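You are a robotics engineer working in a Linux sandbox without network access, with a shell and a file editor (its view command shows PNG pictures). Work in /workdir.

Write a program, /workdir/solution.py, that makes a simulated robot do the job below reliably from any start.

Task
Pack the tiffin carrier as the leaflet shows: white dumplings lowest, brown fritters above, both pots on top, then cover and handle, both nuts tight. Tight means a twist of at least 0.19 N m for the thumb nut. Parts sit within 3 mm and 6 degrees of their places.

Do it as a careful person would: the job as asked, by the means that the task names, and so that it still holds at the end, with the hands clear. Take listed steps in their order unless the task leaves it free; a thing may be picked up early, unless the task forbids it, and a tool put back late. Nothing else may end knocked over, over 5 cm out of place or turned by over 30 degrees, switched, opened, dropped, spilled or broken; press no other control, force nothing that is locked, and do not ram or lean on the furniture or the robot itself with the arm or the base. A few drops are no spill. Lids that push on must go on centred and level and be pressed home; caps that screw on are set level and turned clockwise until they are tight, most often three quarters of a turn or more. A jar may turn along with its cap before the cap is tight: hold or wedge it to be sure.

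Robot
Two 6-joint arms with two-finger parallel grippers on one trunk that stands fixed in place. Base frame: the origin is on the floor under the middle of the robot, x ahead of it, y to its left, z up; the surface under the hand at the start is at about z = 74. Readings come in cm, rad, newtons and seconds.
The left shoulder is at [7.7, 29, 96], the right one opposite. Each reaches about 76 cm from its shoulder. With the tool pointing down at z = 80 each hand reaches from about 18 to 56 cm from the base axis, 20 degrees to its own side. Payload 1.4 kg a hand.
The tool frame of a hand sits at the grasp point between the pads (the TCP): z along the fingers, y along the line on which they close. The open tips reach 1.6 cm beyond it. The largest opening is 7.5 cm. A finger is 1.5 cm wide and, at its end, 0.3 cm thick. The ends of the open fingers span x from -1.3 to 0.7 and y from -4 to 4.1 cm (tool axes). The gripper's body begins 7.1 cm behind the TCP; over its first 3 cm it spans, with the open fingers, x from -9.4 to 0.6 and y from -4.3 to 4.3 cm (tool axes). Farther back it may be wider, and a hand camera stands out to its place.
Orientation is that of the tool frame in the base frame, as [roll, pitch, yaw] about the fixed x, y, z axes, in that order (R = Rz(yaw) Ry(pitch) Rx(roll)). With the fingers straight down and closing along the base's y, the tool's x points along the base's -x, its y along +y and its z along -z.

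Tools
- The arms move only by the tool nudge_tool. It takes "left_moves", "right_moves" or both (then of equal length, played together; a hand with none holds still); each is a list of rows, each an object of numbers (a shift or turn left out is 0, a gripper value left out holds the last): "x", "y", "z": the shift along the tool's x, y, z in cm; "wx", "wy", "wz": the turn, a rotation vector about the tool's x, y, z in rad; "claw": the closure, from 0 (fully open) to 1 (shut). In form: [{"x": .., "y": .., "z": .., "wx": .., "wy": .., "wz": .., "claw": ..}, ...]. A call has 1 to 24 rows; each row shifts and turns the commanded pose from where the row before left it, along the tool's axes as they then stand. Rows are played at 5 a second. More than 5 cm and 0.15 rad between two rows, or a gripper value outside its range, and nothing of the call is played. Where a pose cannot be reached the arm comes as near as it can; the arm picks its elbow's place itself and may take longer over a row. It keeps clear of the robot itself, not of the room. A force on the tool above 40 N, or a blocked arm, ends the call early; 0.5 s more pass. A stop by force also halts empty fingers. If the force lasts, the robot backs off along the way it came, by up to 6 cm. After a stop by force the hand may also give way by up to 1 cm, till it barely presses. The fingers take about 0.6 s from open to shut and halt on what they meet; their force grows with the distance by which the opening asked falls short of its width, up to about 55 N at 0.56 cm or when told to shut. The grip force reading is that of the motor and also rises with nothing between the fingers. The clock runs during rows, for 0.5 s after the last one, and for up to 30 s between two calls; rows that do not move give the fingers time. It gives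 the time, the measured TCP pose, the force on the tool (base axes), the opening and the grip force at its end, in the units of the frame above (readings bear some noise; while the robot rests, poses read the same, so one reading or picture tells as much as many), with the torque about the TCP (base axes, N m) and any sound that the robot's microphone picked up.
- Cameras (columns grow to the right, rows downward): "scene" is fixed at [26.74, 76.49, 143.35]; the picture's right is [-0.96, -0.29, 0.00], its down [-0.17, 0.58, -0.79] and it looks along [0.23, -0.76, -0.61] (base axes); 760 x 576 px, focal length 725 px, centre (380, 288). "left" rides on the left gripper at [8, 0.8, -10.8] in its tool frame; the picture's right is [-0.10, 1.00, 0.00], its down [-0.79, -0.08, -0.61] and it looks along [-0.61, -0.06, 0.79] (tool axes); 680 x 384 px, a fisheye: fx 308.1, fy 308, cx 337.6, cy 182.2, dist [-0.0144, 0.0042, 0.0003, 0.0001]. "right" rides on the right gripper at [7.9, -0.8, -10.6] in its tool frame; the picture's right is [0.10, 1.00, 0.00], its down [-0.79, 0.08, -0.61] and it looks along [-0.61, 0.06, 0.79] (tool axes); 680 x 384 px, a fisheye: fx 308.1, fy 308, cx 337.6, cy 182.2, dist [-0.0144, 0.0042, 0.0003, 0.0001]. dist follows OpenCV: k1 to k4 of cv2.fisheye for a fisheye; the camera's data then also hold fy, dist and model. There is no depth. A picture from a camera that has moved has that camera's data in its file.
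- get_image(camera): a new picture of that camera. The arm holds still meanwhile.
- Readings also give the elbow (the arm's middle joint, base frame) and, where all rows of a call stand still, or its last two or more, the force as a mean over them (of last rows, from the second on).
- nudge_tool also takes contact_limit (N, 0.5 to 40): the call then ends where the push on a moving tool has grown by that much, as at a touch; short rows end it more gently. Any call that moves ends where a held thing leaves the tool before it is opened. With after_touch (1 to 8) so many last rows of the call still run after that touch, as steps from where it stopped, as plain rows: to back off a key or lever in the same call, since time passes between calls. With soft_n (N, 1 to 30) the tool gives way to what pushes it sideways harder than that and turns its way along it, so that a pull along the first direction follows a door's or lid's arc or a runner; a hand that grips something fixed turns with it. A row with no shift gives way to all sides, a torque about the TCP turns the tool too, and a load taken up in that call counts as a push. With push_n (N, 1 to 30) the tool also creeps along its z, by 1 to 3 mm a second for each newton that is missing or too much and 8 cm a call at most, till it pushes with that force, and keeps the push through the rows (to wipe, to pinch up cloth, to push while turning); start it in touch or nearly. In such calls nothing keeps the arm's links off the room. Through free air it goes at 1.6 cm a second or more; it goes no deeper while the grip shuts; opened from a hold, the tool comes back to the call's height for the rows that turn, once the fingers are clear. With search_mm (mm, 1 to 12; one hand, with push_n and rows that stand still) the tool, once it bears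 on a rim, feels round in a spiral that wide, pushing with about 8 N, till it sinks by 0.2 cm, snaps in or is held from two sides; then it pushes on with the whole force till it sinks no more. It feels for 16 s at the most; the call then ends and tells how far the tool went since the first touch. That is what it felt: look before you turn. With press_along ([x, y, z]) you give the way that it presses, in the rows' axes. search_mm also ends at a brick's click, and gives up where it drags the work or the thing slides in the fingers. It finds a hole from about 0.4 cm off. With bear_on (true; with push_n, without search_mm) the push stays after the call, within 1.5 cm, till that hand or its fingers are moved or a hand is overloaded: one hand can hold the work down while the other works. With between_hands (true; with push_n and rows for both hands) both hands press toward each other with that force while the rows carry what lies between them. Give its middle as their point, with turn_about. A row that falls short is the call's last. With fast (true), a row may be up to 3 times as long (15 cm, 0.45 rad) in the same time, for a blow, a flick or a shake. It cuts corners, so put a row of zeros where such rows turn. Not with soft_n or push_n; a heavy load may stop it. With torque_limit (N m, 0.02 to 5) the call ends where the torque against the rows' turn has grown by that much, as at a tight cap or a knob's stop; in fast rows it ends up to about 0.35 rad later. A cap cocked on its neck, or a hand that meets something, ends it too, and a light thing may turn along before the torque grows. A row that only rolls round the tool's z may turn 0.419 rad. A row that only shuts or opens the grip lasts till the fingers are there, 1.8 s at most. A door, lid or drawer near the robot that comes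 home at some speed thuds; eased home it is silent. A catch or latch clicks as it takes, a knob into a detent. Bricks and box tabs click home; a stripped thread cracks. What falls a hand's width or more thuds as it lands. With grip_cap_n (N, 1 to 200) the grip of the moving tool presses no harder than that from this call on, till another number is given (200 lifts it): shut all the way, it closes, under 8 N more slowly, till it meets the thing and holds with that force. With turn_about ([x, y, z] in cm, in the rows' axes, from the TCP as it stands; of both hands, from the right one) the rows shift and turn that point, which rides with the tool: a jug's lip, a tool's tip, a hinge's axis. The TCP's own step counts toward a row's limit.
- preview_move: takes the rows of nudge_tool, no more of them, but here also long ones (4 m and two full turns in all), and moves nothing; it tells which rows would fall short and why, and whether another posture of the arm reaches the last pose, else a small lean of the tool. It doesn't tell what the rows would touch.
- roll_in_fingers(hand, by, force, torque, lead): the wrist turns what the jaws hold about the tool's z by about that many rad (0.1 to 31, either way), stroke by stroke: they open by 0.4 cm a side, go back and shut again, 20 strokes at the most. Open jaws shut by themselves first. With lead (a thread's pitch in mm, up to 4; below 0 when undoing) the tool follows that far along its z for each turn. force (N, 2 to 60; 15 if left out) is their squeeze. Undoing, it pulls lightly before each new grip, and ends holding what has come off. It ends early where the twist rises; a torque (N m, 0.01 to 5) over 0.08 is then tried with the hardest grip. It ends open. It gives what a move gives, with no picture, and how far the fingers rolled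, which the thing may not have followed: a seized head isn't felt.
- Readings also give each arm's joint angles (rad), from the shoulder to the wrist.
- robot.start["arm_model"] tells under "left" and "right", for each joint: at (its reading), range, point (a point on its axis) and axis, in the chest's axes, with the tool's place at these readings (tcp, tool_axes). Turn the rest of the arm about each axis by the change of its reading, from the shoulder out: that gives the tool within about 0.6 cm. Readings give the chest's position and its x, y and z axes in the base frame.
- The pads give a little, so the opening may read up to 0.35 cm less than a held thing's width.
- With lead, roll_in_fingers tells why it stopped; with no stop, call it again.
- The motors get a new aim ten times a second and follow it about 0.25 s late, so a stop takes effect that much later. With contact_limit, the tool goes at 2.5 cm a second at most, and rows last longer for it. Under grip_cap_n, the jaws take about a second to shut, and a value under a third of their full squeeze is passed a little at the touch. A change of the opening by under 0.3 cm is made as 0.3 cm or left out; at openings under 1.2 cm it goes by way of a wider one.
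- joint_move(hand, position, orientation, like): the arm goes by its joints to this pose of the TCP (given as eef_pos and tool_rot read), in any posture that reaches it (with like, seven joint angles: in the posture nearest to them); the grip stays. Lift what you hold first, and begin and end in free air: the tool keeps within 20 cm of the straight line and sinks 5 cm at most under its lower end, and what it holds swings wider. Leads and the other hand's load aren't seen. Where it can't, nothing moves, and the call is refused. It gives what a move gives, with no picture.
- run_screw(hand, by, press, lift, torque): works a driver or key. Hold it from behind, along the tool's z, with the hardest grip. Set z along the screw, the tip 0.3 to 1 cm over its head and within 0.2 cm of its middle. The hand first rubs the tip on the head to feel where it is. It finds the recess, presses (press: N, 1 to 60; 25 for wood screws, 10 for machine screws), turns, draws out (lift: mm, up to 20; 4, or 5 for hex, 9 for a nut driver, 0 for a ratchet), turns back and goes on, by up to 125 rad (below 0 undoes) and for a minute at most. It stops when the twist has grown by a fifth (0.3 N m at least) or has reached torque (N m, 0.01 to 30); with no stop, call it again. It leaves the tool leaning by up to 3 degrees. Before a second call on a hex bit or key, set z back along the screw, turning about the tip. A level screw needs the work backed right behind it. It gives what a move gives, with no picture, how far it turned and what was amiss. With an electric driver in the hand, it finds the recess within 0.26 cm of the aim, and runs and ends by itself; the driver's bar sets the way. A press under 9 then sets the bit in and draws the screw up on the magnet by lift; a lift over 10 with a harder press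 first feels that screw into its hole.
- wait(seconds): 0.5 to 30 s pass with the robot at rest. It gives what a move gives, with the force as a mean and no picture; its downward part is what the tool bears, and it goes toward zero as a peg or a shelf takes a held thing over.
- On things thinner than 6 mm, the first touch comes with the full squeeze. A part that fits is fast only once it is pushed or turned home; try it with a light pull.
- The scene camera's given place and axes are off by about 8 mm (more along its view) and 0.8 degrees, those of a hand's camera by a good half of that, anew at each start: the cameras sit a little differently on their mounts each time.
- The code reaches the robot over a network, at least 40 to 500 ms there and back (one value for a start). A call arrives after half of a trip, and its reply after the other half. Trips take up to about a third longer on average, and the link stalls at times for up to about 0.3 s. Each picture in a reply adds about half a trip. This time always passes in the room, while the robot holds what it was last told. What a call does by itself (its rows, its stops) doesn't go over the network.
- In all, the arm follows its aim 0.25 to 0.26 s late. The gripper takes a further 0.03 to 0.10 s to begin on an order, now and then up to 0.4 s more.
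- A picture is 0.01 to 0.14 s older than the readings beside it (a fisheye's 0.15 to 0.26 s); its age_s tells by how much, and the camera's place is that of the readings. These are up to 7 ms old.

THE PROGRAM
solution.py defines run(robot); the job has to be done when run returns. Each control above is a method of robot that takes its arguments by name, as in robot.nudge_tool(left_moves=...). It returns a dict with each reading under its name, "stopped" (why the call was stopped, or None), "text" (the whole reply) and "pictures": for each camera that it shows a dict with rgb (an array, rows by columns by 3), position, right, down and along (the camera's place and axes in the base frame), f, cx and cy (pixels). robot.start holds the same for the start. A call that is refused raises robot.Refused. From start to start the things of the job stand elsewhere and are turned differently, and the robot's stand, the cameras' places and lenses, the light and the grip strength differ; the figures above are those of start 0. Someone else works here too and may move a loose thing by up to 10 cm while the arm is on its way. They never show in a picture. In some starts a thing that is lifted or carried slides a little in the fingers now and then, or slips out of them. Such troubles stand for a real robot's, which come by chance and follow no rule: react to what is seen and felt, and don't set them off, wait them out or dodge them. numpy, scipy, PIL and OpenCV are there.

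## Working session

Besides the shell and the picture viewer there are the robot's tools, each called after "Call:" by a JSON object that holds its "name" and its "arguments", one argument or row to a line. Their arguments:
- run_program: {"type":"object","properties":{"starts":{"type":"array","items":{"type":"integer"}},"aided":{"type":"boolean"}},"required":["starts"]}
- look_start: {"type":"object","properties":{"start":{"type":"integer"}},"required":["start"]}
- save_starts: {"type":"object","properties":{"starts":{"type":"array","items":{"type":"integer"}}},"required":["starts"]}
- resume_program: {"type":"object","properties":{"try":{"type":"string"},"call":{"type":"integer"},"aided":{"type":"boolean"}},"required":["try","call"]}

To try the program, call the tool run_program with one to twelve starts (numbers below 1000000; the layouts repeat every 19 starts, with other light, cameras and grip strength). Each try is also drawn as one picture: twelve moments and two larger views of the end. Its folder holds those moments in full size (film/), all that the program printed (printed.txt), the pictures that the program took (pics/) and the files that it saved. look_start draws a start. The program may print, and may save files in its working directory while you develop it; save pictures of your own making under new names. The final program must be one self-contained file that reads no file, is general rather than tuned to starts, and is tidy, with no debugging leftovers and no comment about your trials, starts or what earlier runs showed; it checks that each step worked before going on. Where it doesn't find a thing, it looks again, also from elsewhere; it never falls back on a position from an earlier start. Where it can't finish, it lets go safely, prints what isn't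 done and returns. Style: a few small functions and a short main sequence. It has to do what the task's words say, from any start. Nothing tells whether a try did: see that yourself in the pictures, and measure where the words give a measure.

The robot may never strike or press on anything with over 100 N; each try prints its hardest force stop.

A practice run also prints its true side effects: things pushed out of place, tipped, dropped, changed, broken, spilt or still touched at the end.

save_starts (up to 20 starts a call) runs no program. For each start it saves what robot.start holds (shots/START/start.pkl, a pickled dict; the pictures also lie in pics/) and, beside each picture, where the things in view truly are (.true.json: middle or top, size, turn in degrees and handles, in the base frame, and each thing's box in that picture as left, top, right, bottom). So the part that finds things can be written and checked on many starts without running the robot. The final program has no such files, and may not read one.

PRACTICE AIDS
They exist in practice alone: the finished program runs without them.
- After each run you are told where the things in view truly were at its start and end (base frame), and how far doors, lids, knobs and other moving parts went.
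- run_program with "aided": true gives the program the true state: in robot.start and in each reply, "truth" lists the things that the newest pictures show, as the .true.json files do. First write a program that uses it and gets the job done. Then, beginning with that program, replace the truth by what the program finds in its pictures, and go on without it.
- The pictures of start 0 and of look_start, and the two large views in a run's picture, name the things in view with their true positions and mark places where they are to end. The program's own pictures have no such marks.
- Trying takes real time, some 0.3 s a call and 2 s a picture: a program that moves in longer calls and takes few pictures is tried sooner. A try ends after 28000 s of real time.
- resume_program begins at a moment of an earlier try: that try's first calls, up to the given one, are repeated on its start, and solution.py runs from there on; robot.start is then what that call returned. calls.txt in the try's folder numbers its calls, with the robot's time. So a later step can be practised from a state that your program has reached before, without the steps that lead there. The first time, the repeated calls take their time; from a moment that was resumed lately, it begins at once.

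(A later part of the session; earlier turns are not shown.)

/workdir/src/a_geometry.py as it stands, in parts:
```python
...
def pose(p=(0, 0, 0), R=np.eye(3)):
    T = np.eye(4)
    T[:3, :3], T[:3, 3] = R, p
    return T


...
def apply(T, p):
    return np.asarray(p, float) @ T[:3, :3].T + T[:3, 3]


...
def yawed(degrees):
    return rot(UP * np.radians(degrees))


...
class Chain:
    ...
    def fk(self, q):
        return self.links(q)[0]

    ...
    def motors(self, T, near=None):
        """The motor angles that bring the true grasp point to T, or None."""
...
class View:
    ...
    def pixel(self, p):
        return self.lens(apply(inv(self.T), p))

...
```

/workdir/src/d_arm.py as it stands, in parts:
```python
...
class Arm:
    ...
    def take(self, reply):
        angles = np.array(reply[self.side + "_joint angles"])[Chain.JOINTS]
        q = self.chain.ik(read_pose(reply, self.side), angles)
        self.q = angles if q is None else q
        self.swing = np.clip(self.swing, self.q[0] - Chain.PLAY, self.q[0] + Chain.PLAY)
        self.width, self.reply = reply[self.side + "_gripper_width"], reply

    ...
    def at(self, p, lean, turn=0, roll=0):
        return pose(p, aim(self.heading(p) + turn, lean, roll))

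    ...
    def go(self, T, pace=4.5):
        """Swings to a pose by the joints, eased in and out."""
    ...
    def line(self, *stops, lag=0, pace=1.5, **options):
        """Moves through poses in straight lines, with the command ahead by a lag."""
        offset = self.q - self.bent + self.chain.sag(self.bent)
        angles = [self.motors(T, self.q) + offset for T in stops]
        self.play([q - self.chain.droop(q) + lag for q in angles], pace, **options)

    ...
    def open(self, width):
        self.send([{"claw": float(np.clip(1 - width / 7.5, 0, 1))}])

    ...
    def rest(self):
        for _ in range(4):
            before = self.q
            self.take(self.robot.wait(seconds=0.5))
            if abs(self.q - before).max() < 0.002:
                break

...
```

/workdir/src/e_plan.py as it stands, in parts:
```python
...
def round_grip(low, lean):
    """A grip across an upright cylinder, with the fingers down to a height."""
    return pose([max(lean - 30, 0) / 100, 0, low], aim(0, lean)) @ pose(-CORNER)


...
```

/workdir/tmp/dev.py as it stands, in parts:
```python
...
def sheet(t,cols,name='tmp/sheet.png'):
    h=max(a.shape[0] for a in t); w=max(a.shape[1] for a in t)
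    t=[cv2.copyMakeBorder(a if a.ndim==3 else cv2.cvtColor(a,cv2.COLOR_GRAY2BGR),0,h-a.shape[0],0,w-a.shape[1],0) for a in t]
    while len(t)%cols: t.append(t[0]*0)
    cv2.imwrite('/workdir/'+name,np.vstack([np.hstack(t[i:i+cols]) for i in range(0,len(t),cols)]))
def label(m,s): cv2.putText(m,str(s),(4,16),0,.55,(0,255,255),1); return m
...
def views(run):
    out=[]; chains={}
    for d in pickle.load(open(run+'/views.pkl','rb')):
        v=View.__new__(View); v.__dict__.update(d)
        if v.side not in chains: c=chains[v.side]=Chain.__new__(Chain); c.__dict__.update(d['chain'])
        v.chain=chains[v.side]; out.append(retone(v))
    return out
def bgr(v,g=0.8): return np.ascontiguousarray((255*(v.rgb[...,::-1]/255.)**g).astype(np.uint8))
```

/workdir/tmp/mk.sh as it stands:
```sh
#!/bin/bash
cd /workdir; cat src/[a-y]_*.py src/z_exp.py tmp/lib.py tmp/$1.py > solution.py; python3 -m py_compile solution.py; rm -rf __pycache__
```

```bash
cd /workdir; cat > tmp/t35.py <<'EOF'
exec(open('tmp/dev.py').read())
V=views(sys.argv[1]); t=[]
for i in eval(sys.argv[2]):
    v=V[i]; u=v.pixel(apply(v.hand,[.2,0,1.])).round().astype(int); m=bgr(v,.7); o=(u[0]-55,u[1]-60)
    m=cv2.resize(cv2.copyMakeBorder(m,100,100,100,100,0)[o[1]+100:o[1]+205,o[0]+100:o[0]+210][::-1,::-1],None,fx=3,fy=3,interpolation=cv2.INTER_CUBIC); t.append(label(m,i))
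sheet(t,4)
EOF
python3 tmp/t35.py runs/038_start0 "range(8)"; sed -n '60,75p;128,142p' runs/038_start0/trace.txt | cut -c1-200
```

```text
70 open/turn_nut l 1 [63.95 -2.04 91.39] lag [ 0.4  -0.06  0.59] [-0.2 -1.3  0.4] F [-0.1, 0.5, 0.9] M [0.0, -0.05, 0.03] w 3.68 0.1
71 play/line l 16 [64.13 -2.49 92.63] lag [0.35 0.09 0.6 ] [-0.3 -0.4 -0.1] F [11.2, -10.4, -0.2] M [0.1, 0.1, 0.05] w 3.68 0.0
72 play/line l 1 [63.51 -2.94 91.68] lag [ 0.18 -0.11  0.15] [-0.1 -0.4 -0.3] F [-10.5, 10.4, 0.1] M [-0.12, -0.12, 0.03] w 3.68 0.0
73 play/line l 1 [63.62 -2.72 92.  ] lag [ 0.12 -0.08  0.22] [ 0.  -0.1 -0.1] F [11.1, -10.7, -1.1] M [0.17, 0.07, 0.08] w 3.68 0.0
74 shut/turn_nut l 1 [63.63 -2.6  91.95] lag [0.13 0.04 0.17] [ 0.1 -0.1  0.1] F [6.3, -4.4, -0.2] M [0.08, 0.01, 0.05] w 2.59 16.5
75 play/line l 16 [64.09 -1.72 91.62] lag [ 0.5  -0.08  0.69] [-0.  -1.5  0.5] F [-14.2, 3.8, 0.5] M [-0.08, -0.19, 0.07] w 2.59 16.6
76 open/turn_nut l 1 [63.98 -1.75 91.74] lag [ 0.39 -0.11  0.81] [-0.2 -1.4 -0.1] F [-3.4, 1.3, 0.3] M [0.02, -0.09, 0.02] w 3.68 0.1
77 play/line l 16 [64.07 -2.61 92.56] lag [ 0.2  -0.08  0.53] [-0.4 -0.3 -0.6] F [-9.9, 8.6, -0.4] M [-0.04, -0.04, 0.0] w 3.68 0.0
78 play/line l 1 [63.78 -2.73 92.13] lag [ 0.23 -0.09  0.53] [-0.2 -0.3 -0.3] F [-10.6, 10.8, -0.5] M [-0.04, -0.05, -0.13] w 3.68 0.0
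79 shut/turn_nut l 1 [63.72 -2.81 91.94] lag [ 0.17 -0.17  0.34] [-0.4 -0.6 -0.4] F [12.0, -9.4, 0.9] M [0.09, 0.11, -0.09] w 2.59 15.9
80 play/line l 16 [64.2  -1.79 91.54] lag [0.59 0.21 0.62] [ 0.1 -1.5  0.8] F [-15.9, 4.7, 0.4] M [0.14, -0.05, 0.13] w 2.59 17.0
81 open/turn_nut l 1 [64.04 -2.01 91.67] lag [ 0.43 -0.01  0.75] [-0.2 -1.6  0.1] F [-3.2, 0.6, 0.2] M [0.02, -0.07, 0.08] w 3.71 0.1
82 play/line l 16 [64.1  -2.84 92.64] lag [ 0.2  -0.16  0.61] [-0.4 -0.8 -0.5] F [9.2, -6.9, 0.2] M [0.07, 0.15, -0.11] w 3.71 0.0
83 play/line l 1 [63.8  -2.64 92.07] lag [ 0.15 -0.03  0.54] [-0.2 -0.4 -0.5] F [-2.6, 2.0, -0.1] M [-0.03, 0.03, -0.05] w 3.71 0.2
86 shut/turn_nut l 1 [63.91 -2.6  91.86] lag [0.26 0.01 0.33] [-0.3 -0.4 -0.3] F [-4.3, 2.3, 0.4] M [-0.03, 0.04, -0.1] w 2.62 16.6
87 play/line l 16 [64.17 -2.11 91.66] lag [ 0.44 -0.21  0.82] [-0.1 -1.5  0.3] F [-11.0, 3.3, 0.1] M [-0.06, -0.12, 0.12] w 2.59 16.2
147 open/turn_nut l 1 [65.06 -1.68 91.18] lag [0.75 0.05 0.56] [ 0.1 -1.3  0.9] F [-1.9, 1.7, 0.6] M [0.01, -0.02, 0.11] w 3.68 0.0
148 play/line l 16 [65.25 -2.4  92.45] lag [ 0.5  -0.1   0.41] [-0.2 -0.6 -0.4] F [-13.4, 11.8, -1.3] M [-0.14, -0.11, -0.08] w 3.68 0.1
149 play/line l 1 [64.69 -2.47 91.57] lag [ 0.41 -0.1  -0.44] [ 0.  -0.1 -0.4] F [-9.2, 8.5, 0.5] M [-0.05, -0.06, -0.06] w 3.68 0.0
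150 play/line l 1 [64.7  -2.44 91.88] lag [ 0.43 -0.13 -0.49] [ 0.1 -0.1 -0.5] F [2.4, -2.5, -0.5] M [-0.05, 0.03, 0.02] w 3.68 0.1
151 shut/turn_nut l 1 [64.66 -2.49 91.86] lag [ 0.39 -0.18 -0.51] [-0.1 -0.1 -0.7] F [-10.9, 11.0, 0.2] M [-0.21, -0.1, -0.01] w 2.59 16.3
152 play/line l 16 [65.37 -1.57 91.68] lag [0.8  0.1  0.86] [-0.  -1.9  0.4] F [8.9, -1.5, 0.6] M [-0.07, 0.06, -0.01] w 2.59 16.2
153 open/turn_nut l 1 [65.27 -1.6  91.59] lag [0.7  0.07 0.77] [-0.2 -1.4  0.1] F [-0.5, 0.9, 0.2] M [0.0, -0.01, -0.02] w 3.68 0.0
154 play/line l 16 [65.44 -2.28 92.49] lag [ 0.41 -0.05  0.45] [-0.5 -0.5 -0.2] F [-11.6, 9.0, -1.0] M [-0.06, -0.03, -0.06] w 3.68 0.1
155 play/line l 1 [64.97 -2.46 91.62] lag [ 0.46 -0.08 -0.07] [-0.3 -0.5 -0.4] F [2.3, -1.3, -0.2] M [-0.04, 0.01, -0.04] w 3.68 0.2
156 play/line l 1 [64.86 -2.42 91.74] lag [ 0.4  -0.06 -0.27] [ 0.1 -0.4 -0.2] F [-1.7, 1.8, -0.8] M [-0.02, -0.02, -0.04] w 3.68 0.0
160 shut/turn_nut l 1 [64.86 -2.34 91.89] lag [ 0.4   0.02 -0.12] [ 0.1 -0.6  0.1] F [-9.2, 8.3, 0.3] M [0.07, 0.09, 0.09] w 2.62 16.4
161 play/line l 16 [65.62 -1.44 91.7 ] lag [0.88 0.1  0.85] [-0.1 -2.   0.6] F [-0.6, 0.3, 0.1] M [-0.09, 0.0, 0.04] w 2.59 16.2
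162 open/turn_nut l 1 [65.5  -1.48 91.72] lag [0.76 0.06 0.87] [-0.1 -1.6  0.4] F [-3.7, 0.9, 0.5] M [0.02, -0.05, 0.06] w 3.68 0.0
163 play/line l 16 [65.67 -2.14 92.42] lag [ 0.42 -0.06  0.38] [-0.3 -1.  -0.6] F [-8.0, 6.6, -0.3] M [-0.04, -0.05, -0.07] w 3.68 0.0
164 play/line l 1 [65.27 -2.37 92.16] lag [ 0.45 -0.1   0.25] [ 0.1 -0.8 -0.6] F [-13.4, 11.2, -0.2] M [-0.08, -0.11, -0.06] w 3.68 0.0
```

View /workdir/tmp/sheet.png

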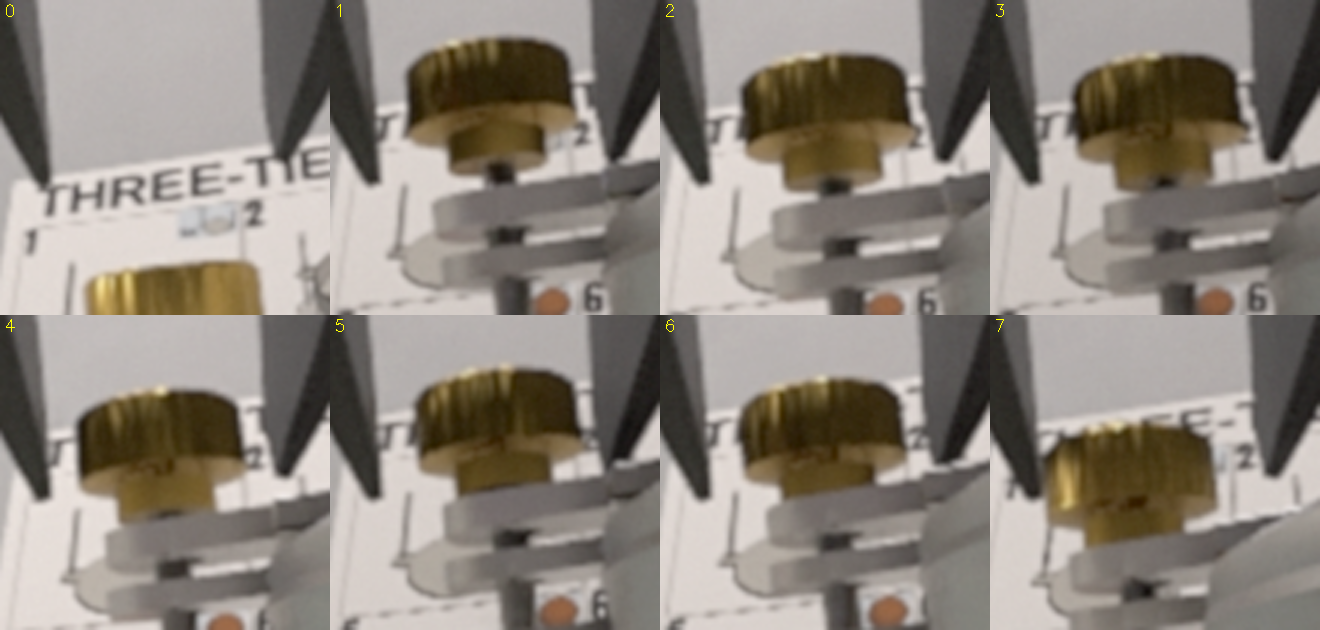

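```bash
cd /workdir; grep -l -i nut shots/*/pics/*.true.json start0/pics/*.json runs/*/pics/*.json 2>/dev/null | head; python3 - <<'EOF'
import json,glob
for f in sorted(glob.glob('/workdir/shots/*/pics/*.true.json')):
    d=json.load(open(f))
    for t in d['things']:
        if 'nut' in t['name'] and 'chut' not in t['name']: print(f[14:],t)
d=json.load(open('/workdir/shots/0/pics/000_scene.true.json')); print({k:v for k,v in d.items() if k!='things'}); print(d['things'][0]); print(d['things'][1])
EOF
ls runs/038_start0/pics | head -5; ls runs/038_start0/pics | tail -3
```

```text
{'time_s': 0.0}
{'name': 'tiffin carrier', 'centre': [65.3, -10.2, 82.5], 'size': [19.2, 14.2, 17.1], 'yaw': -83.0, 'tilt': 0, 'foot_top_z': [74.0, 91.1], 'box': [270, 151, 357, 305]}
{'name': 'four-well tier', 'centre': [70.2, 28.3, 77.4], 'size': [19.0, 14.0, 4.6], 'yaw': -128.0, 'tilt': 10, 'foot_top_z': [73.2, 81.7], 'box': [80, 363, 229, 472]}
562_left.json
562_left.png
592_left.json
592_left.png
617_left.json
719_left.png
742_left.json
742_left.png
```

```bash
cd /workdir; grep -h -o "([^()]*nut[^()]*)" runs/*/out.txt | grep -v chut | head -20; grep -rh -i "nut" runs/*/printed.txt | grep -v chut | head -5 | cut -c1-300; python3 - <<'EOF'
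exec(open('tmp/dev.py').read())
for r in ('029','030','031','033','034','035','037','038'):
    for d in pickle.load(open(f'runs/{r}_start0/views.pkl','rb')):
        for t in d['truth']:
            if 'nut' in t['name'] and 'chut' not in t['name']: print(r,t)
print([t['name'] for t in d['truth']], d['truth'][0])
EOF
```

```text
(scene, arm, nut, carrier)
037 {'name': 'thumb nut', 'centre': [64.8, -19.2, 90.9], 'size': [2.7, 2.7, 1.7], 'yaw': -150.0, 'tilt': 0, 'foot_top_z': [90.0, 91.7]}
038 {'name': 'thumb nut', 'centre': [64.8, -19.2, 90.9], 'size': [2.7, 2.7, 1.7], 'yaw': -150.0, 'tilt': 0, 'foot_top_z': [90.0, 91.7]}
038 {'name': 'thumb nut', 'centre': [64.6, -2.4, 91.3], 'size': [2.7, 2.7, 1.7], 'yaw': -112.0, 'tilt': 0, 'foot_top_z': [90.5, 92.2]}
038 {'name': 'thumb nut', 'centre': [64.9, -19.1, 90.9], 'size': [2.7, 2.7, 1.7], 'yaw': -149.0, 'tilt': 0, 'foot_top_z': [90.0, 91.7]}
038 {'name': 'thumb nut', 'centre': [64.4, -2.3, 91.3], 'size': [2.7, 2.7, 1.7], 'yaw': -19.0, 'tilt': 0, 'foot_top_z': [90.4, 92.1]}
038 {'name': 'thumb nut', 'centre': [64.9, -19.0, 90.9], 'size': [2.7, 2.7, 1.7], 'yaw': -149.0, 'tilt': 0, 'foot_top_z': [90.0, 91.7]}
038 {'name': 'thumb nut', 'centre': [64.4, -2.2, 91.2], 'size': [2.7, 2.7, 1.7], 'yaw': -1.0, 'tilt': 0, 'foot_top_z': [90.3, 92.0]}
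038 {'name': 'thumb nut', 'centre': [65.0, -19.0, 90.9], 'size': [2.7, 2.7, 1.7], 'yaw': -149.0, 'tilt': 0, 'foot_top_z': [90.0, 91.7]}
038 {'name': 'thumb nut', 'centre': [64.5, -2.2, 91.1], 'size': [2.7, 2.7, 1.7], 'yaw': 5.0, 'tilt': 0, 'foot_top_z': [90.2, 91.9]}
038 {'name': 'thumb nut', 'centre': [64.9, -19.0, 90.9], 'size': [2.7, 2.7, 1.7], 'yaw': -149.0, 'tilt': 0, 'foot_top_z': [90.0, 91.7]}
038 {'name': 'thumb nut', 'centre': [64.6, -2.2, 91.0], 'size': [2.7, 2.7, 1.7], 'yaw': 9.0, 'tilt': 0, 'foot_top_z': [90.1, 91.8]}
038 {'name': 'thumb nut', 'centre': [64.9, -18.8, 90.9], 'size': [2.7, 2.7, 1.7], 'yaw': -151.0, 'tilt': 0, 'foot_top_z': [90.0, 91.7]}
038 {'name': 'thumb nut', 'centre': [65.1, -2.0, 90.9], 'size': [2.7, 2.7, 1.7], 'yaw': 16.0, 'tilt': 0, 'foot_top_z': [90.0, 91.7]}
038 {'name': 'thumb nut', 'centre': [64.8, -18.6, 90.9], 'size': [2.7, 2.7, 1.7], 'yaw': -154.0, 'tilt': 0, 'foot_top_z': [90.0, 91.7]}
038 {'name': 'thumb nut', 'centre': [65.8, -1.9, 90.8], 'size': [2.7, 2.7, 1.7], 'yaw': 37.0, 'tilt': 0, 'foot_top_z': [89.9, 91.6]}
038 {'name': 'thumb nut', 'centre': [64.5, -18.2, 90.9], 'size': [2.7, 2.7, 1.7], 'yaw': -160.0, 'tilt': 0, 'foot_top_z': [90.0, 91.7]}
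038 {'name': 'thumb nut', 'centre': [67.3, -1.6, 90.7], 'size': [2.7, 2.7, 1.7], 'yaw': 149.0, 'tilt': 0, 'foot_top_z': [89.9, 91.6]}
['tiffin carrier', 'four-well tier', 'rice dumpling', 'rice dumpling', 'rice dumpling', 'rice dumpling', 'four-well tier', 'unniyappam fritter', 'unniyappam fritter', 'two-well tier', 'chutney pot', 'chutney pot', 'carrier cover', 'carrying handle', 'thumb nut', 'thumb nut'] {'name': 'tiffin carrier', 'centre': [65.9, -9.9, 82.5], 'size': [19.2, 14.2, 17.1], 'yaw': -100.0, 'tilt': 0, 'foot_top_z': [74.0, 91.1]}
```

```bash
cd /workdir; head -32 runs/038_start0/trace.txt | cut -c1-200; echo; grep -B1 -A1 " l 16" runs/038_start0/trace.txt | grep "open/" | cut -c1-150
```

```text
1 play/go r 10 [ 49.71  -8.63 115.23] lag [ 0.4   0.27 -0.09] [-0.1 -0.1  0.3] F [4.3, 1.4, 0.6] M [0.08, -0.11, 0.03] w 3.39 0.2
2 play/go r 18 [ 24.3  -44.61 100.6 ] lag [ 0.38 -0.02  0.08] [-0.6 -0.  -0.1] F [1.7, 1.0, 0.4] M [-0.07, -0.02, -0.1] w 3.39 0.0
3 open/turn_nut l 1 [24.34 43.6  99.91] lag [0.2  0.06 0.1 ] [-0.1 -0.1 -0.3] F [0.0, -0.6, -0.1] M [0.03, 0.03, 0.0] w 3.68 0.0
4 play/go l 24 [64.35 -1.63 95.69] lag [-0.12 -0.06  0.38] [-0.2 -0.2 -0.4] F [8.7, -6.0, 1.4] M [0.14, 0.14, -0.05] w 3.68 0.1
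5 play/go l 1 [64.16 -2.83 95.44] lag [0.03 0.06 0.4 ] [-0.1 -0.  -0.1] F [-13.3, 11.0, -2.2] M [-0.08, -0.09, 0.1] w 3.68 0.1
10 play/line l 2 [64.28 -2.81 94.2 ] lag [-0.08 -0.08  0.96] [-0.4 -0.6  0.1] F [9.5, -9.3, 1.4] M [0.06, 0.08, 0.06] w 3.68 0.1
11 play/line l 1 [64.36 -2.67 93.32] lag [-0.17 -0.2   0.65] [-0.4 -0.6  0.1] F [-5.0, 3.8, 0.5] M [0.0, -0.01, 0.02] w 3.68 0.1
12 play/line l 1 [64.6  -2.46 93.3 ] lag [-0.03 -0.12  0.63] [-0.5 -0.6  0.2] F [-2.6, 3.3, 0.2] M [0.0, -0.01, 0.05] w 3.68 0.0
13 play/line l 1 [64.58 -2.59 92.78] lag [ 0.09 -0.16  0.92] [-0.5 -0.4  0.1] F [-1.8, 0.8, 0.9] M [0.01, 0.02, 0.03] w 3.68 0.0
14 play/line l 1 [64.38 -2.62 92.12] lag [-0.01 -0.12  0.25] [-0.   0.1 -0.2] F [7.2, -6.8, 0.3] M [0.01, 0.05, 0.03] w 3.68 0.1
15 play/line l 1 [64.38 -2.75 91.93] lag [ 0.02 -0.11 -0.01] [ 0.  -0.  -0.4] F [-7.2, 6.8, 0.4] M [-0.01, 0.07, -0.06] w 3.68 0.0
16 play/line l 1 [64.41 -2.69 92.33] lag [ 0.08 -0.04  0.14] [ 0.1  0.1 -0.2] F [-6.3, 6.9, -1.3] M [-0.05, -0.05, -0.05] w 3.68 0.1
17 play/line l 1 [64.55 -2.55 92.38] lag [0.26 0.14 0.48] [-0.1 -0.1  0.1] F [11.9, -11.4, -0.1] M [0.06, 0.04, 0.11] w 3.68 0.1
18 play/line l 1 [64.35 -2.64 91.9 ] lag [0.15 0.05 0.24] [-0.1 -0.   0.1] F [11.5, -10.8, -1.2] M [0.08, 0.05, 0.02] w 3.68 0.1
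19 shut/turn_nut l 1 [64.38 -2.61 91.74] lag [0.18 0.08 0.08] [-0.2 -0.1 -0.3] F [11.8, -11.9, 0.3] M [-0.02, 0.09, 0.14] w 2.62 16.3
20 play/line l 16 [64.38 -2.21 91.38] lag [ 0.12 -0.38  0.67] [-0.4 -0.9  0.1] F [-4.3, 1.8, 0.3] M [-0.01, -0.09, 0.03] w 2.62 16.2
21 open/turn_nut l 1 [64.36 -2.22 91.38] lag [ 0.1  -0.39  0.67] [-0.2 -0.9 -0.4] F [-1.5, 0.6, 0.0] M [-0.01, -0.04, 0.05] w 3.71 0.0
22 play/line l 16 [64.22 -2.71 92.54] lag [ 0.04 -0.12  0.51] [-0.5 -0.4 -0.4] F [-7.8, 6.4, -0.1] M [-0.04, -0.03, -0.08] w 3.71 0.0
23 play/line l 1 [64.13 -2.73 92.15] lag [ 0.1  -0.06  0.52] [-0.4 -0.1 -0.2] F [-4.1, 3.7, 0.2] M [-0.04, -0.02, 0.01] w 3.71 0.1
24 shut/turn_nut l 1 [64.11 -2.79 91.92] lag [ 0.08 -0.12  0.29] [-0.2 -0.1 -0.3] F [-12.0, 10.6, -0.2] M [-0.24, -0.08, -0.04] w 2.62 16.4
25 play/line l 16 [64.28 -2.3  91.82] lag [ 0.35 -0.21  0.93] [-0.2 -1.5  0.7] F [6.1, -2.4, 0.3] M [-0.07, 0.08, 0.03] w 2.62 16.4
26 open/turn_nut l 1 [64.32 -2.28 91.77] lag [ 0.39 -0.19  0.88] [-0.1 -1.5  0.3] F [-1.8, -0.3, -0.3] M [0.01, -0.04, 0.05] w 3.71 0.0
27 play/line l 16 [64.18 -2.69 92.59] lag [ 0.16 -0.06  0.56] [-0.2 -0.  -0.4] F [1.8, 0.0, 0.2] M [0.05, 0.01, -0.12] w 3.71 0.0
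28 play/line l 1 [63.92 -2.81 92.06] lag [ 0.18 -0.04  0.48] [ 0.  -0.1 -0.3] F [-7.5, 7.2, 0.5] M [-0.07, 0.02, -0.08] w 3.71 0.0
29 shut/turn_nut l 1 [63.98 -2.75 92.15] lag [0.24 0.02 0.57] [-0.2 -0.6 -0. ] F [-7.0, 6.3, -0.2] M [-0.03, -0.08, -0.04] w 2.62 16.1
30 play/line l 16 [64.23 -2.25 91.97] lag [ 0.45 -0.14  0.85] [ 0.  -1.6  0.6] F [-10.2, 2.6, -0.4] M [-0.03, -0.13, 0.07] w 2.62 16.3
31 open/turn_nut l 1 [64.11 -2.23 91.83] lag [ 0.33 -0.12  0.71] [ 0.2 -1.1  0.5] F [-2.7, 0.6, -0.2] M [0.04, -0.09, 0.03] w 3.71 0.1
32 play/line l 16 [64.03 -2.68 92.51] lag [ 0.11 -0.06  0.48] [-0.3 -0.4 -0.6] F [-5.5, 5.5, -0.8] M [-0.07, -0.02, -0.08] w 3.71 0.1
33 play/line l 1 [63.83 -2.77 92.41] lag [ 0.12 -0.03  0.75] [-0.3 -0.7 -0.2] F [-2.8, 3.9, 0.0] M [-0.04, 0.01, -0.07] w 3.71 0.0
34 play/line l 1 [63.88 -2.79 92.06] lag [ 0.18 -0.02  0.68] [-0.1 -0.5 -0. ] F [1.4, -1.1, -0.2] M [0.02, 0.04, 0.04] w 3.71 0.1
39 shut/turn_nut l 1 [63.81 -2.78 91.54] lag [ 0.11 -0.01  0.16] [-0.1 -0.2 -0.3] F [-8.1, 6.0, -0.8] M [-0.16, -0.08, -0.02] w 2.62 16.5
40 play/line l 16 [64.22 -2.03 91.33] lag [ 0.51 -0.09  0.81] [-0.2 -1.4  0.4] F [-13.9, 4.9, -0.8] M [-0.11, -0.02, 0.13] w 2.62 16.4

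21 open/turn_nut l 1 [64.36 -2.22 91.38] lag [ 0.1  -0.39  0.67] [-0.2 -0.9 -0.4] F [-1.5, 0.6, 0.0] M [-0.01, -0.04, 0.05] w 3.71 0.0
26 open/turn_nut l 1 [64.32 -2.28 91.77] lag [ 0.39 -0.19  0.88] [-0.1 -1.5  0.3] F [-1.8, -0.3, -0.3] M [0.01, -0.04, 0.05] w 3.71 0.0
31 open/turn_nut l 1 [64.11 -2.23 91.83] lag [ 0.33 -0.12  0.71] [ 0.2 -1.1  0.5] F [-2.7, 0.6, -0.2] M [0.04, -0.09, 0.03] w 3.71 0.1
41 open/turn_nut l 1 [64.17 -2.05 91.25] lag [ 0.46 -0.11  0.73] [-0.2 -1.4  0.5] F [-0.6, 0.0, 0.9] M [0.01, -0.04, 0.05] w 3.74 0.0
46 open/turn_nut l 1 [63.96 -2.16 91.62] lag [ 0.28 -0.15  0.69] [-0.1 -0.6  0.1] F [-3.1, 2.1, 0.0] M [0.03, -0.05, 0.06] w 3.74 0.1
52 open/turn_nut l 1 [63.86 -1.96 91.47] lag [ 0.37 -0.06  0.71] [ 0.1 -0.8  0.4] F [-3.8, 1.9, 0.8] M [0.02, -0.07, 0.08] w 3.65 0.0
58 open/turn_nut l 1 [63.87 -2.06 91.51] lag [ 0.31 -0.1   0.68] [-0.1 -0.6 -0.1] F [-4.2, 1.5, 0.1] M [0.05, -0.03, 0.03] w 3.68 0.0
65 open/turn_nut l 1 [63.93 -2.   91.22] lag [ 0.32 -0.    0.5 ] [ 0.  -0.6  0.3] F [-15.5, 4.7, 0.6] M [-0.01, -0.09, 0.03] w 3.68 0.1
70 open/turn_nut l 1 [63.95 -2.04 91.39] lag [ 0.4  -0.06  0.59] [-0.2 -1.3  0.4] F [-0.1, 0.5, 0.9] M [0.0, -0.05, 0.03] w 3.68 0.1
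76 open/turn_nut l 1 [63.98 -1.75 91.74] lag [ 0.39 -0.11  0.81] [-0.2 -1.4 -0.1] F [-3.4, 1.3, 0.3] M [0.02, -0.09, 0.02] w 3.68 0.1
81 open/turn_nut l 1 [64.04 -2.01 91.67] lag [ 0.43 -0.01  0.75] [-0.2 -1.6  0.1] F [-3.2, 0.6, 0.2] M [0.02, -0.07, 0.08] w 3.71 0.1
88 open/turn_nut l 1 [64.19 -2.09 91.7 ] lag [ 0.46 -0.19  0.86] [-0.1 -1.6  0.3] F [-2.3, -0.5, -0.8] M [0.0, -0.06, 0.03] w 3.68 0.1
94 open/turn_nut l 1 [63.89 -1.93 91.36] lag [ 0.29 -0.03  0.36] [ 0.  -0.6  0.1] F [-4.6, 1.0, 0.3] M [0.0, -0.04, 0.03] w 3.68 0.1
99 open/turn_nut l 1 [64.17 -1.93 91.72] lag [ 0.33 -0.17  0.66] [-0.1 -1.2  0. ] F [-4.5, 0.2, -0.3] M [0.01, -0.06, 0.1] w 3.71 0.0
104 open/turn_nut l 1 [64.22 -2.14 91.87] lag [ 0.48 -0.12  0.83] [-0.1 -1.3  0.3] F [-4.3, 2.1, 0.1] M [0.03, -0.04, 0.04] w 3.68 0.1
112 open/turn_nut l 1 [64.22 -1.97 91.85] lag [ 0.57 -0.04  0.64] [-0.4 -1.2  0.3] F [0.3, 0.2, -0.2] M [0.02, -0.03, 0.05] w 3.71 0.0
117 open/turn_nut l 1 [64.24 -1.98 91.73] lag [0.5  0.01 0.59] [-0.1 -1.2  0.2] F [-5.3, 1.1, 1.1] M [0.03, -0.04, 0.04] w 3.71 0.2
123 open/turn_nut l 1 [64.34 -1.89 91.41] lag [ 0.52 -0.06  0.58] [-0.2 -1.2  0.3] F [-2.3, 0.8, 1.0] M [-0.01, -0.01, 0.05] w 3.74 0.0
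128 open/turn_nut l 1 [64.59 -1.78 91.43] lag [0.76 0.1  0.9 ] [-0.4 -1.7  1. ] F [-1.4, 1.1, 0.4] M [-0.01, -0.04, 0.07] w 3.65 0.1
137 open/turn_nut l 1 [64.57 -1.81 91.4 ] lag [0.5  0.06 0.59] [ 0.  -0.8  0.3] F [-3.2, 1.8, -0.3] M [0.0, -0.01, 0.04] w 3.74 0.1
142 open/turn_nut l 1 [64.95 -1.92 91.55] lag [ 0.76 -0.01  0.88] [-0.4 -1.8  0.1] F [-3.0, 0.2, 0.7] M [0.0, -0.03, 0.02] w 3.68 0.2
147 open/turn_nut l 1 [65.06 -1.68 91.18] lag [0.75 0.05 0.56] [ 0.1 -1.3  0.9] F [-1.9, 1.7, 0.6] M [0.01, -0.02, 0.11] w 3.68 0.0
153 open/turn_nut l 1 [65.27 -1.6  91.59] lag [0.7  0.07 0.77] [-0.2 -1.4  0.1] F [-0.5, 0.9, 0.2] M [0.0, -0.01, -0.02] w 3.68 0.0
162 open/turn_nut l 1 [65.5  -1.48 91.72] lag [0.76 0.06 0.87] [-0.1 -1.6  0.4] F [-3.7, 0.9, 0.5] M [0.02, -0.05, 0.06] w 3.68 0.0
167 open/turn_nut l 1 [65.92 -1.52 92.02] lag [0.77 0.13 0.62] [-0.  -1.6  0.5] F [0.0, 0.6, 1.1] M [0.02, -0.04, 0.03] w 3.65 0.0
172 open/turn_nut l 1 [66.14 -1.5  91.01] lag [ 0.65 -0.05  0.37] [ 0.1 -0.9  0.3] F [-12.8, 3.2, -0.2] M [-0.05, -0.09, 0.12] w 3.68 0.1
177 open/turn_nut l 1 [66.98 -1.61 91.99] lag [ 1.03 -0.07  0.9 ] [ 0.2 -2.2  0.8] F [-3.2, 0.8, 0.2] M [0.02, -0.17, 0.09] w 3.68 0.1
185 open/turn_nut l 1 [66.85 -1.39 92.2 ] lag [ 0.99 -0.2   0.58] [ 0.2 -2.1  0.6] F [-3.2, 0.1, -0.5] M [0.01, -0.11, 0.1] w 3.71 0.2
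191 open/turn_nut l 1 [66.32 -1.87 93.12] lag [ 0.68 -0.46  0.86] [-0.6 -1.9 -0.3] F [0.7, -1.0, 0.1] M [-0.04, 0.02, 0.02] w 3.71 0.0
197 open/turn_nut l 1 [67.09 -1.89 91.84] lag [0.79 0.05 0.37] [-0.1 -0.6  0.3] F [-2.5, 1.0, -0.4] M [0.02, -0.03, 0.05] w 3.71 0.1
203 open/turn_nut l 1 [67.34 -1.58 92.06] lag [ 1.32 -0.05  0.44] [ 0.3 -2.4  1.2] F [-2.7, -0.1, -0.4] M [0.05, -0.12, 0.11] w 3.71 0.9
```

```bash
cd /workdir; cat > tmp/x16.py <<'EOF'

def main(robot,L,R):
    def st(t,r=None):
        r=r or R.reply; R.take(r); print(t,r['t'],r['right_eef_pos'],r['right_tool_rot'],np.degrees(R.lag).round(2))
    T=R.at([50,-25,92],50); R.go(T); R.rest(); st('start')
    for k in range(8): r=robot.nudge_tool(right_moves=[{'z':0.004,'wz':.0004}]*24)
    st('tiny',r)
    for k in range(8): r=robot.nudge_tool(right_moves=[{'z':-0.004,'wz':-.0004}]*24)
    st('tiny back',r)
    def hand(h): return pose([60,-25,92],yawed(h))@round_grip(.5,64)
    R.go(hand(0))
    for k in range(8):
        R.line(*[hand(h) for h in np.linspace(0,50,5)[1:]]); R.line(*[hand(h) for h in np.linspace(50,-40,9)[1:]]); R.line(*[hand(h) for h in np.linspace(-40,0,5)[1:]]); st('loop')
    def sync():
        C=R.chain.fk(R.aimed); q=R.aimed
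        r=robot.joint_move(hand='right',position=C[:3,3].tolist(),orientation=Rotation.from_matrix(C[:3,:3]).as_euler('xyz').tolist(),like=[q[0],q[1],0,*q[2:]]); st('sync',r); print(C[:3,3])
    sync()
    R.line(*[hand(h) for h in np.linspace(0,50,5)[1:]]); R.line(*[hand(h) for h in np.linspace(50,-40,9)[1:]]); R.line(*[hand(h) for h in np.linspace(-40,0,5)[1:]]); st('loop')
    robot.nudge_tool(right_moves=[{'z':-2,'wy':.05}]); sync()
    R.line(*[hand(h) for h in np.linspace(0,50,5)[1:]]); R.line(*[hand(h) for h in np.linspace(50,-40,9)[1:]]); R.line(*[hand(h) for h in np.linspace(-40,0,5)[1:]]); st('loop')
    R.aimed=R.motors(R.at([30,-35,100],20)); sync(); st('wait',robot.wait(seconds=1))
    R.aimed=R.motors(R.at([50,-5,95],50)); sync(); st('wait',robot.wait(seconds=1))
EOF
tmp/mk.sh x16
```

```text
(no output)
```

Call:
{"name": "run_program", "arguments": {
  "starts": [0]
}}

```text
start 0: the program ran to its end; ended at 188 s after 57 calls; force stops 0; side effects: none; picture: runs/039_start0/film.png
truly, at the start (base frame, cm): tiffin carrier middle [65.3, -10.2, 82.5], turned -83.0 degrees; four-well tier middle [70.2, 28.3, 77.4], turned -128.0 degrees; rice dumpling middle [50.7, 2.0, 76.4], turned 171.0 degrees; rice dumpling middle [48.7, -6.4, 76.4], turned -90.0 degrees; rice dumpling middle [51.7, -13.1, 76.4], turned 3.0 degrees; rice dumpling middle [48.7, -19.2, 76.4], turned -90.0 degrees; four-well tier middle [46.2, 24.5, 77.5], turned -86.0 degrees; unniyappam fritter middle [39.7, 1.5, 76.4], turned 55.0 degrees; unniyappam fritter middle [42.3, -6.4, 76.4], turned -90.0 degrees; unniyappam fritter middle [42.3, -12.8, 76.4], turned -90.0 degrees; unniyappam fritter middle [39.7, -18.2, 76.4], turned 85.0 degrees; two-well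 tier middle [67.1, -50.5, 77.5], turned -131.0 degrees; chutney pot middle [68.8, 9.4, 77.0], turned -74.0 degrees; chutney pot middle [58.3, 5.4, 76.5], turned -28.0 degrees; carrier cover middle [42.8, -45.3, 76.4], turned 105.0 degrees; carrying handle middle [60.1, -30.3, 78.0], turned 0.0 degrees
truly, at the end (base frame, cm): tiffin carrier middle [65.3, -10.2, 82.5], turned -83.0 degrees; four-well tier middle [70.2, 28.3, 77.4], turned -128.0 degrees; rice dumpling middle [50.7, 2.0, 76.4], turned 171.0 degrees; rice dumpling middle [48.7, -6.4, 76.4], turned -90.0 degrees; rice dumpling middle [51.7, -13.1, 76.4], turned 3.0 degrees; rice dumpling middle [48.7, -19.2, 76.4], turned -90.0 degrees; four-well tier middle [46.2, 24.5, 77.5], turned -86.0 degrees; unniyappam fritter middle [39.7, 1.5, 76.4], turned 55.0 degrees; unniyappam fritter middle [42.3, -6.4, 76.4], turned -90.0 degrees; unniyappam fritter middle [42.3, -12.8, 76.4], turned -90.0 degrees; unniyappam fritter middle [39.7, -18.2, 76.4], turned 85.0 degrees; two-well tier middle [67.1, -50.5, 77.5], turned -131.0 degrees; chutney pot middle [68.8, 9.4, 77.0], turned -74.0 degrees; chutney pot middle [58.3, 5.4, 76.5], turned -28.0 degrees; carrier cover middle [42.8, -45.3, 76.4], turned 105.0 degrees; carrying handle middle [60.1, -30.3, 78.0], turned 0.0 degrees
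```

```bash
cd /workdir; cat runs/039_start0/out.txt | cut -c1-250
```

```text
start 5.4 [49.84, -24.82, 93.02] [-3.122, 0.918, -2.997] [-0.28 -0.14  0.07 -0.54 -0.41 -0.55]
tiny 49.1 [50.02, -24.92, 93.21] [3.091, 0.927, -3.082] [ 0.37 -0.1   0.09 -0.04  0.24 -3.09]
tiny back 92.8 [50.03, -24.99, 93.19] [-3.123, 0.927, -2.995] [ 0.11 -0.14  0.12 -0.08  0.06 -0.25]
loop 102.9 [58.97, -24.83, 94.95] [-3.112, 1.168, -3.098] [-0.09 -0.49  0.2  -0.11 -0.19 -0.19]
loop 111.5 [58.88, -24.75, 94.85] [-3.108, 1.164, -3.098] [-0.31 -0.48  0.14 -0.31 -0.62 -0.3 ]
loop 119.9 [58.87, -24.82, 94.94] [-3.117, 1.166, -3.103] [-0.09 -0.32  0.04 -0.24 -0.17 -0.32]
loop 128.3 [58.92, -24.77, 94.94] [-3.112, 1.17, -3.102] [-0.26 -0.42 -0.01  0.14 -0.57 -0.34]
loop 136.8 [58.9, -24.84, 94.9] [-3.115, 1.168, -3.1] [-0.05 -0.4  -0.05  0.06 -0.09 -0.22]
loop 145.3 [58.85, -24.82, 94.8] [-3.112, 1.166, -3.096] [-0.08 -0.43 -0.17  0.09 -0.08 -0.15]
loop 153.9 [58.85, -24.82, 94.91] [-3.116, 1.169, -3.102] [-0.11 -0.3  -0.22  0.18 -0.19 -0.28]
loop 162.3 [58.73, -24.76, 94.87] [-3.119, 1.166, -3.108] [-0.26 -0.15 -0.37 -0.01 -0.47 -0.49]
sync 163.2 [58.74, -24.77, 94.84] [-3.105, 1.166, -3.089] [-0.2  -0.19 -0.4   0.08 -0.22 -0.04]
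[ 58.92 -24.88  95.27]
loop 171.6 [58.94, -24.87, 95.01] [-3.121, 1.169, -3.107] [ 0.   -0.35  0.11 -0.1  -0.07 -0.35]
sync 173.3 [58.7, -24.75, 95.15] [-3.112, 1.164, -3.095] [-0.19  0.21 -0.05 -0.79 -0.12 -0.18]
[ 58.92 -24.88  95.27]
loop 181.8 [58.9, -24.81, 94.95] [-3.114, 1.169, -3.101] [-0.14 -0.36 -0.03  0.04 -0.29 -0.28]
sync 183.2 [30.11, -35.53, 100.38] [-3.124, 0.391, 2.967] [-0.14 -0.24 -0.11 -0.16 -0.46 -0.11]
[ 30.21 -35.49 100.55]
wait 184.8 [30.13, -35.52, 100.39] [-3.126, 0.393, 2.969] [-0.08 -0.18 -0.16 -0.07 -0.28  0.06]
sync 186.2 [49.56, -4.23, 96.5] [-3.124, 0.935, -2.585] [-0.35  0.43 -0.25  0.05 -0.21 -0.01]
[49.77 -4.4  96.3 ]
wait 187.8 [49.67, -4.33, 96.49] [-3.126, 0.935, -2.588] [-0.15  0.33 -0.14  0.04 -0.07  0.01]
```

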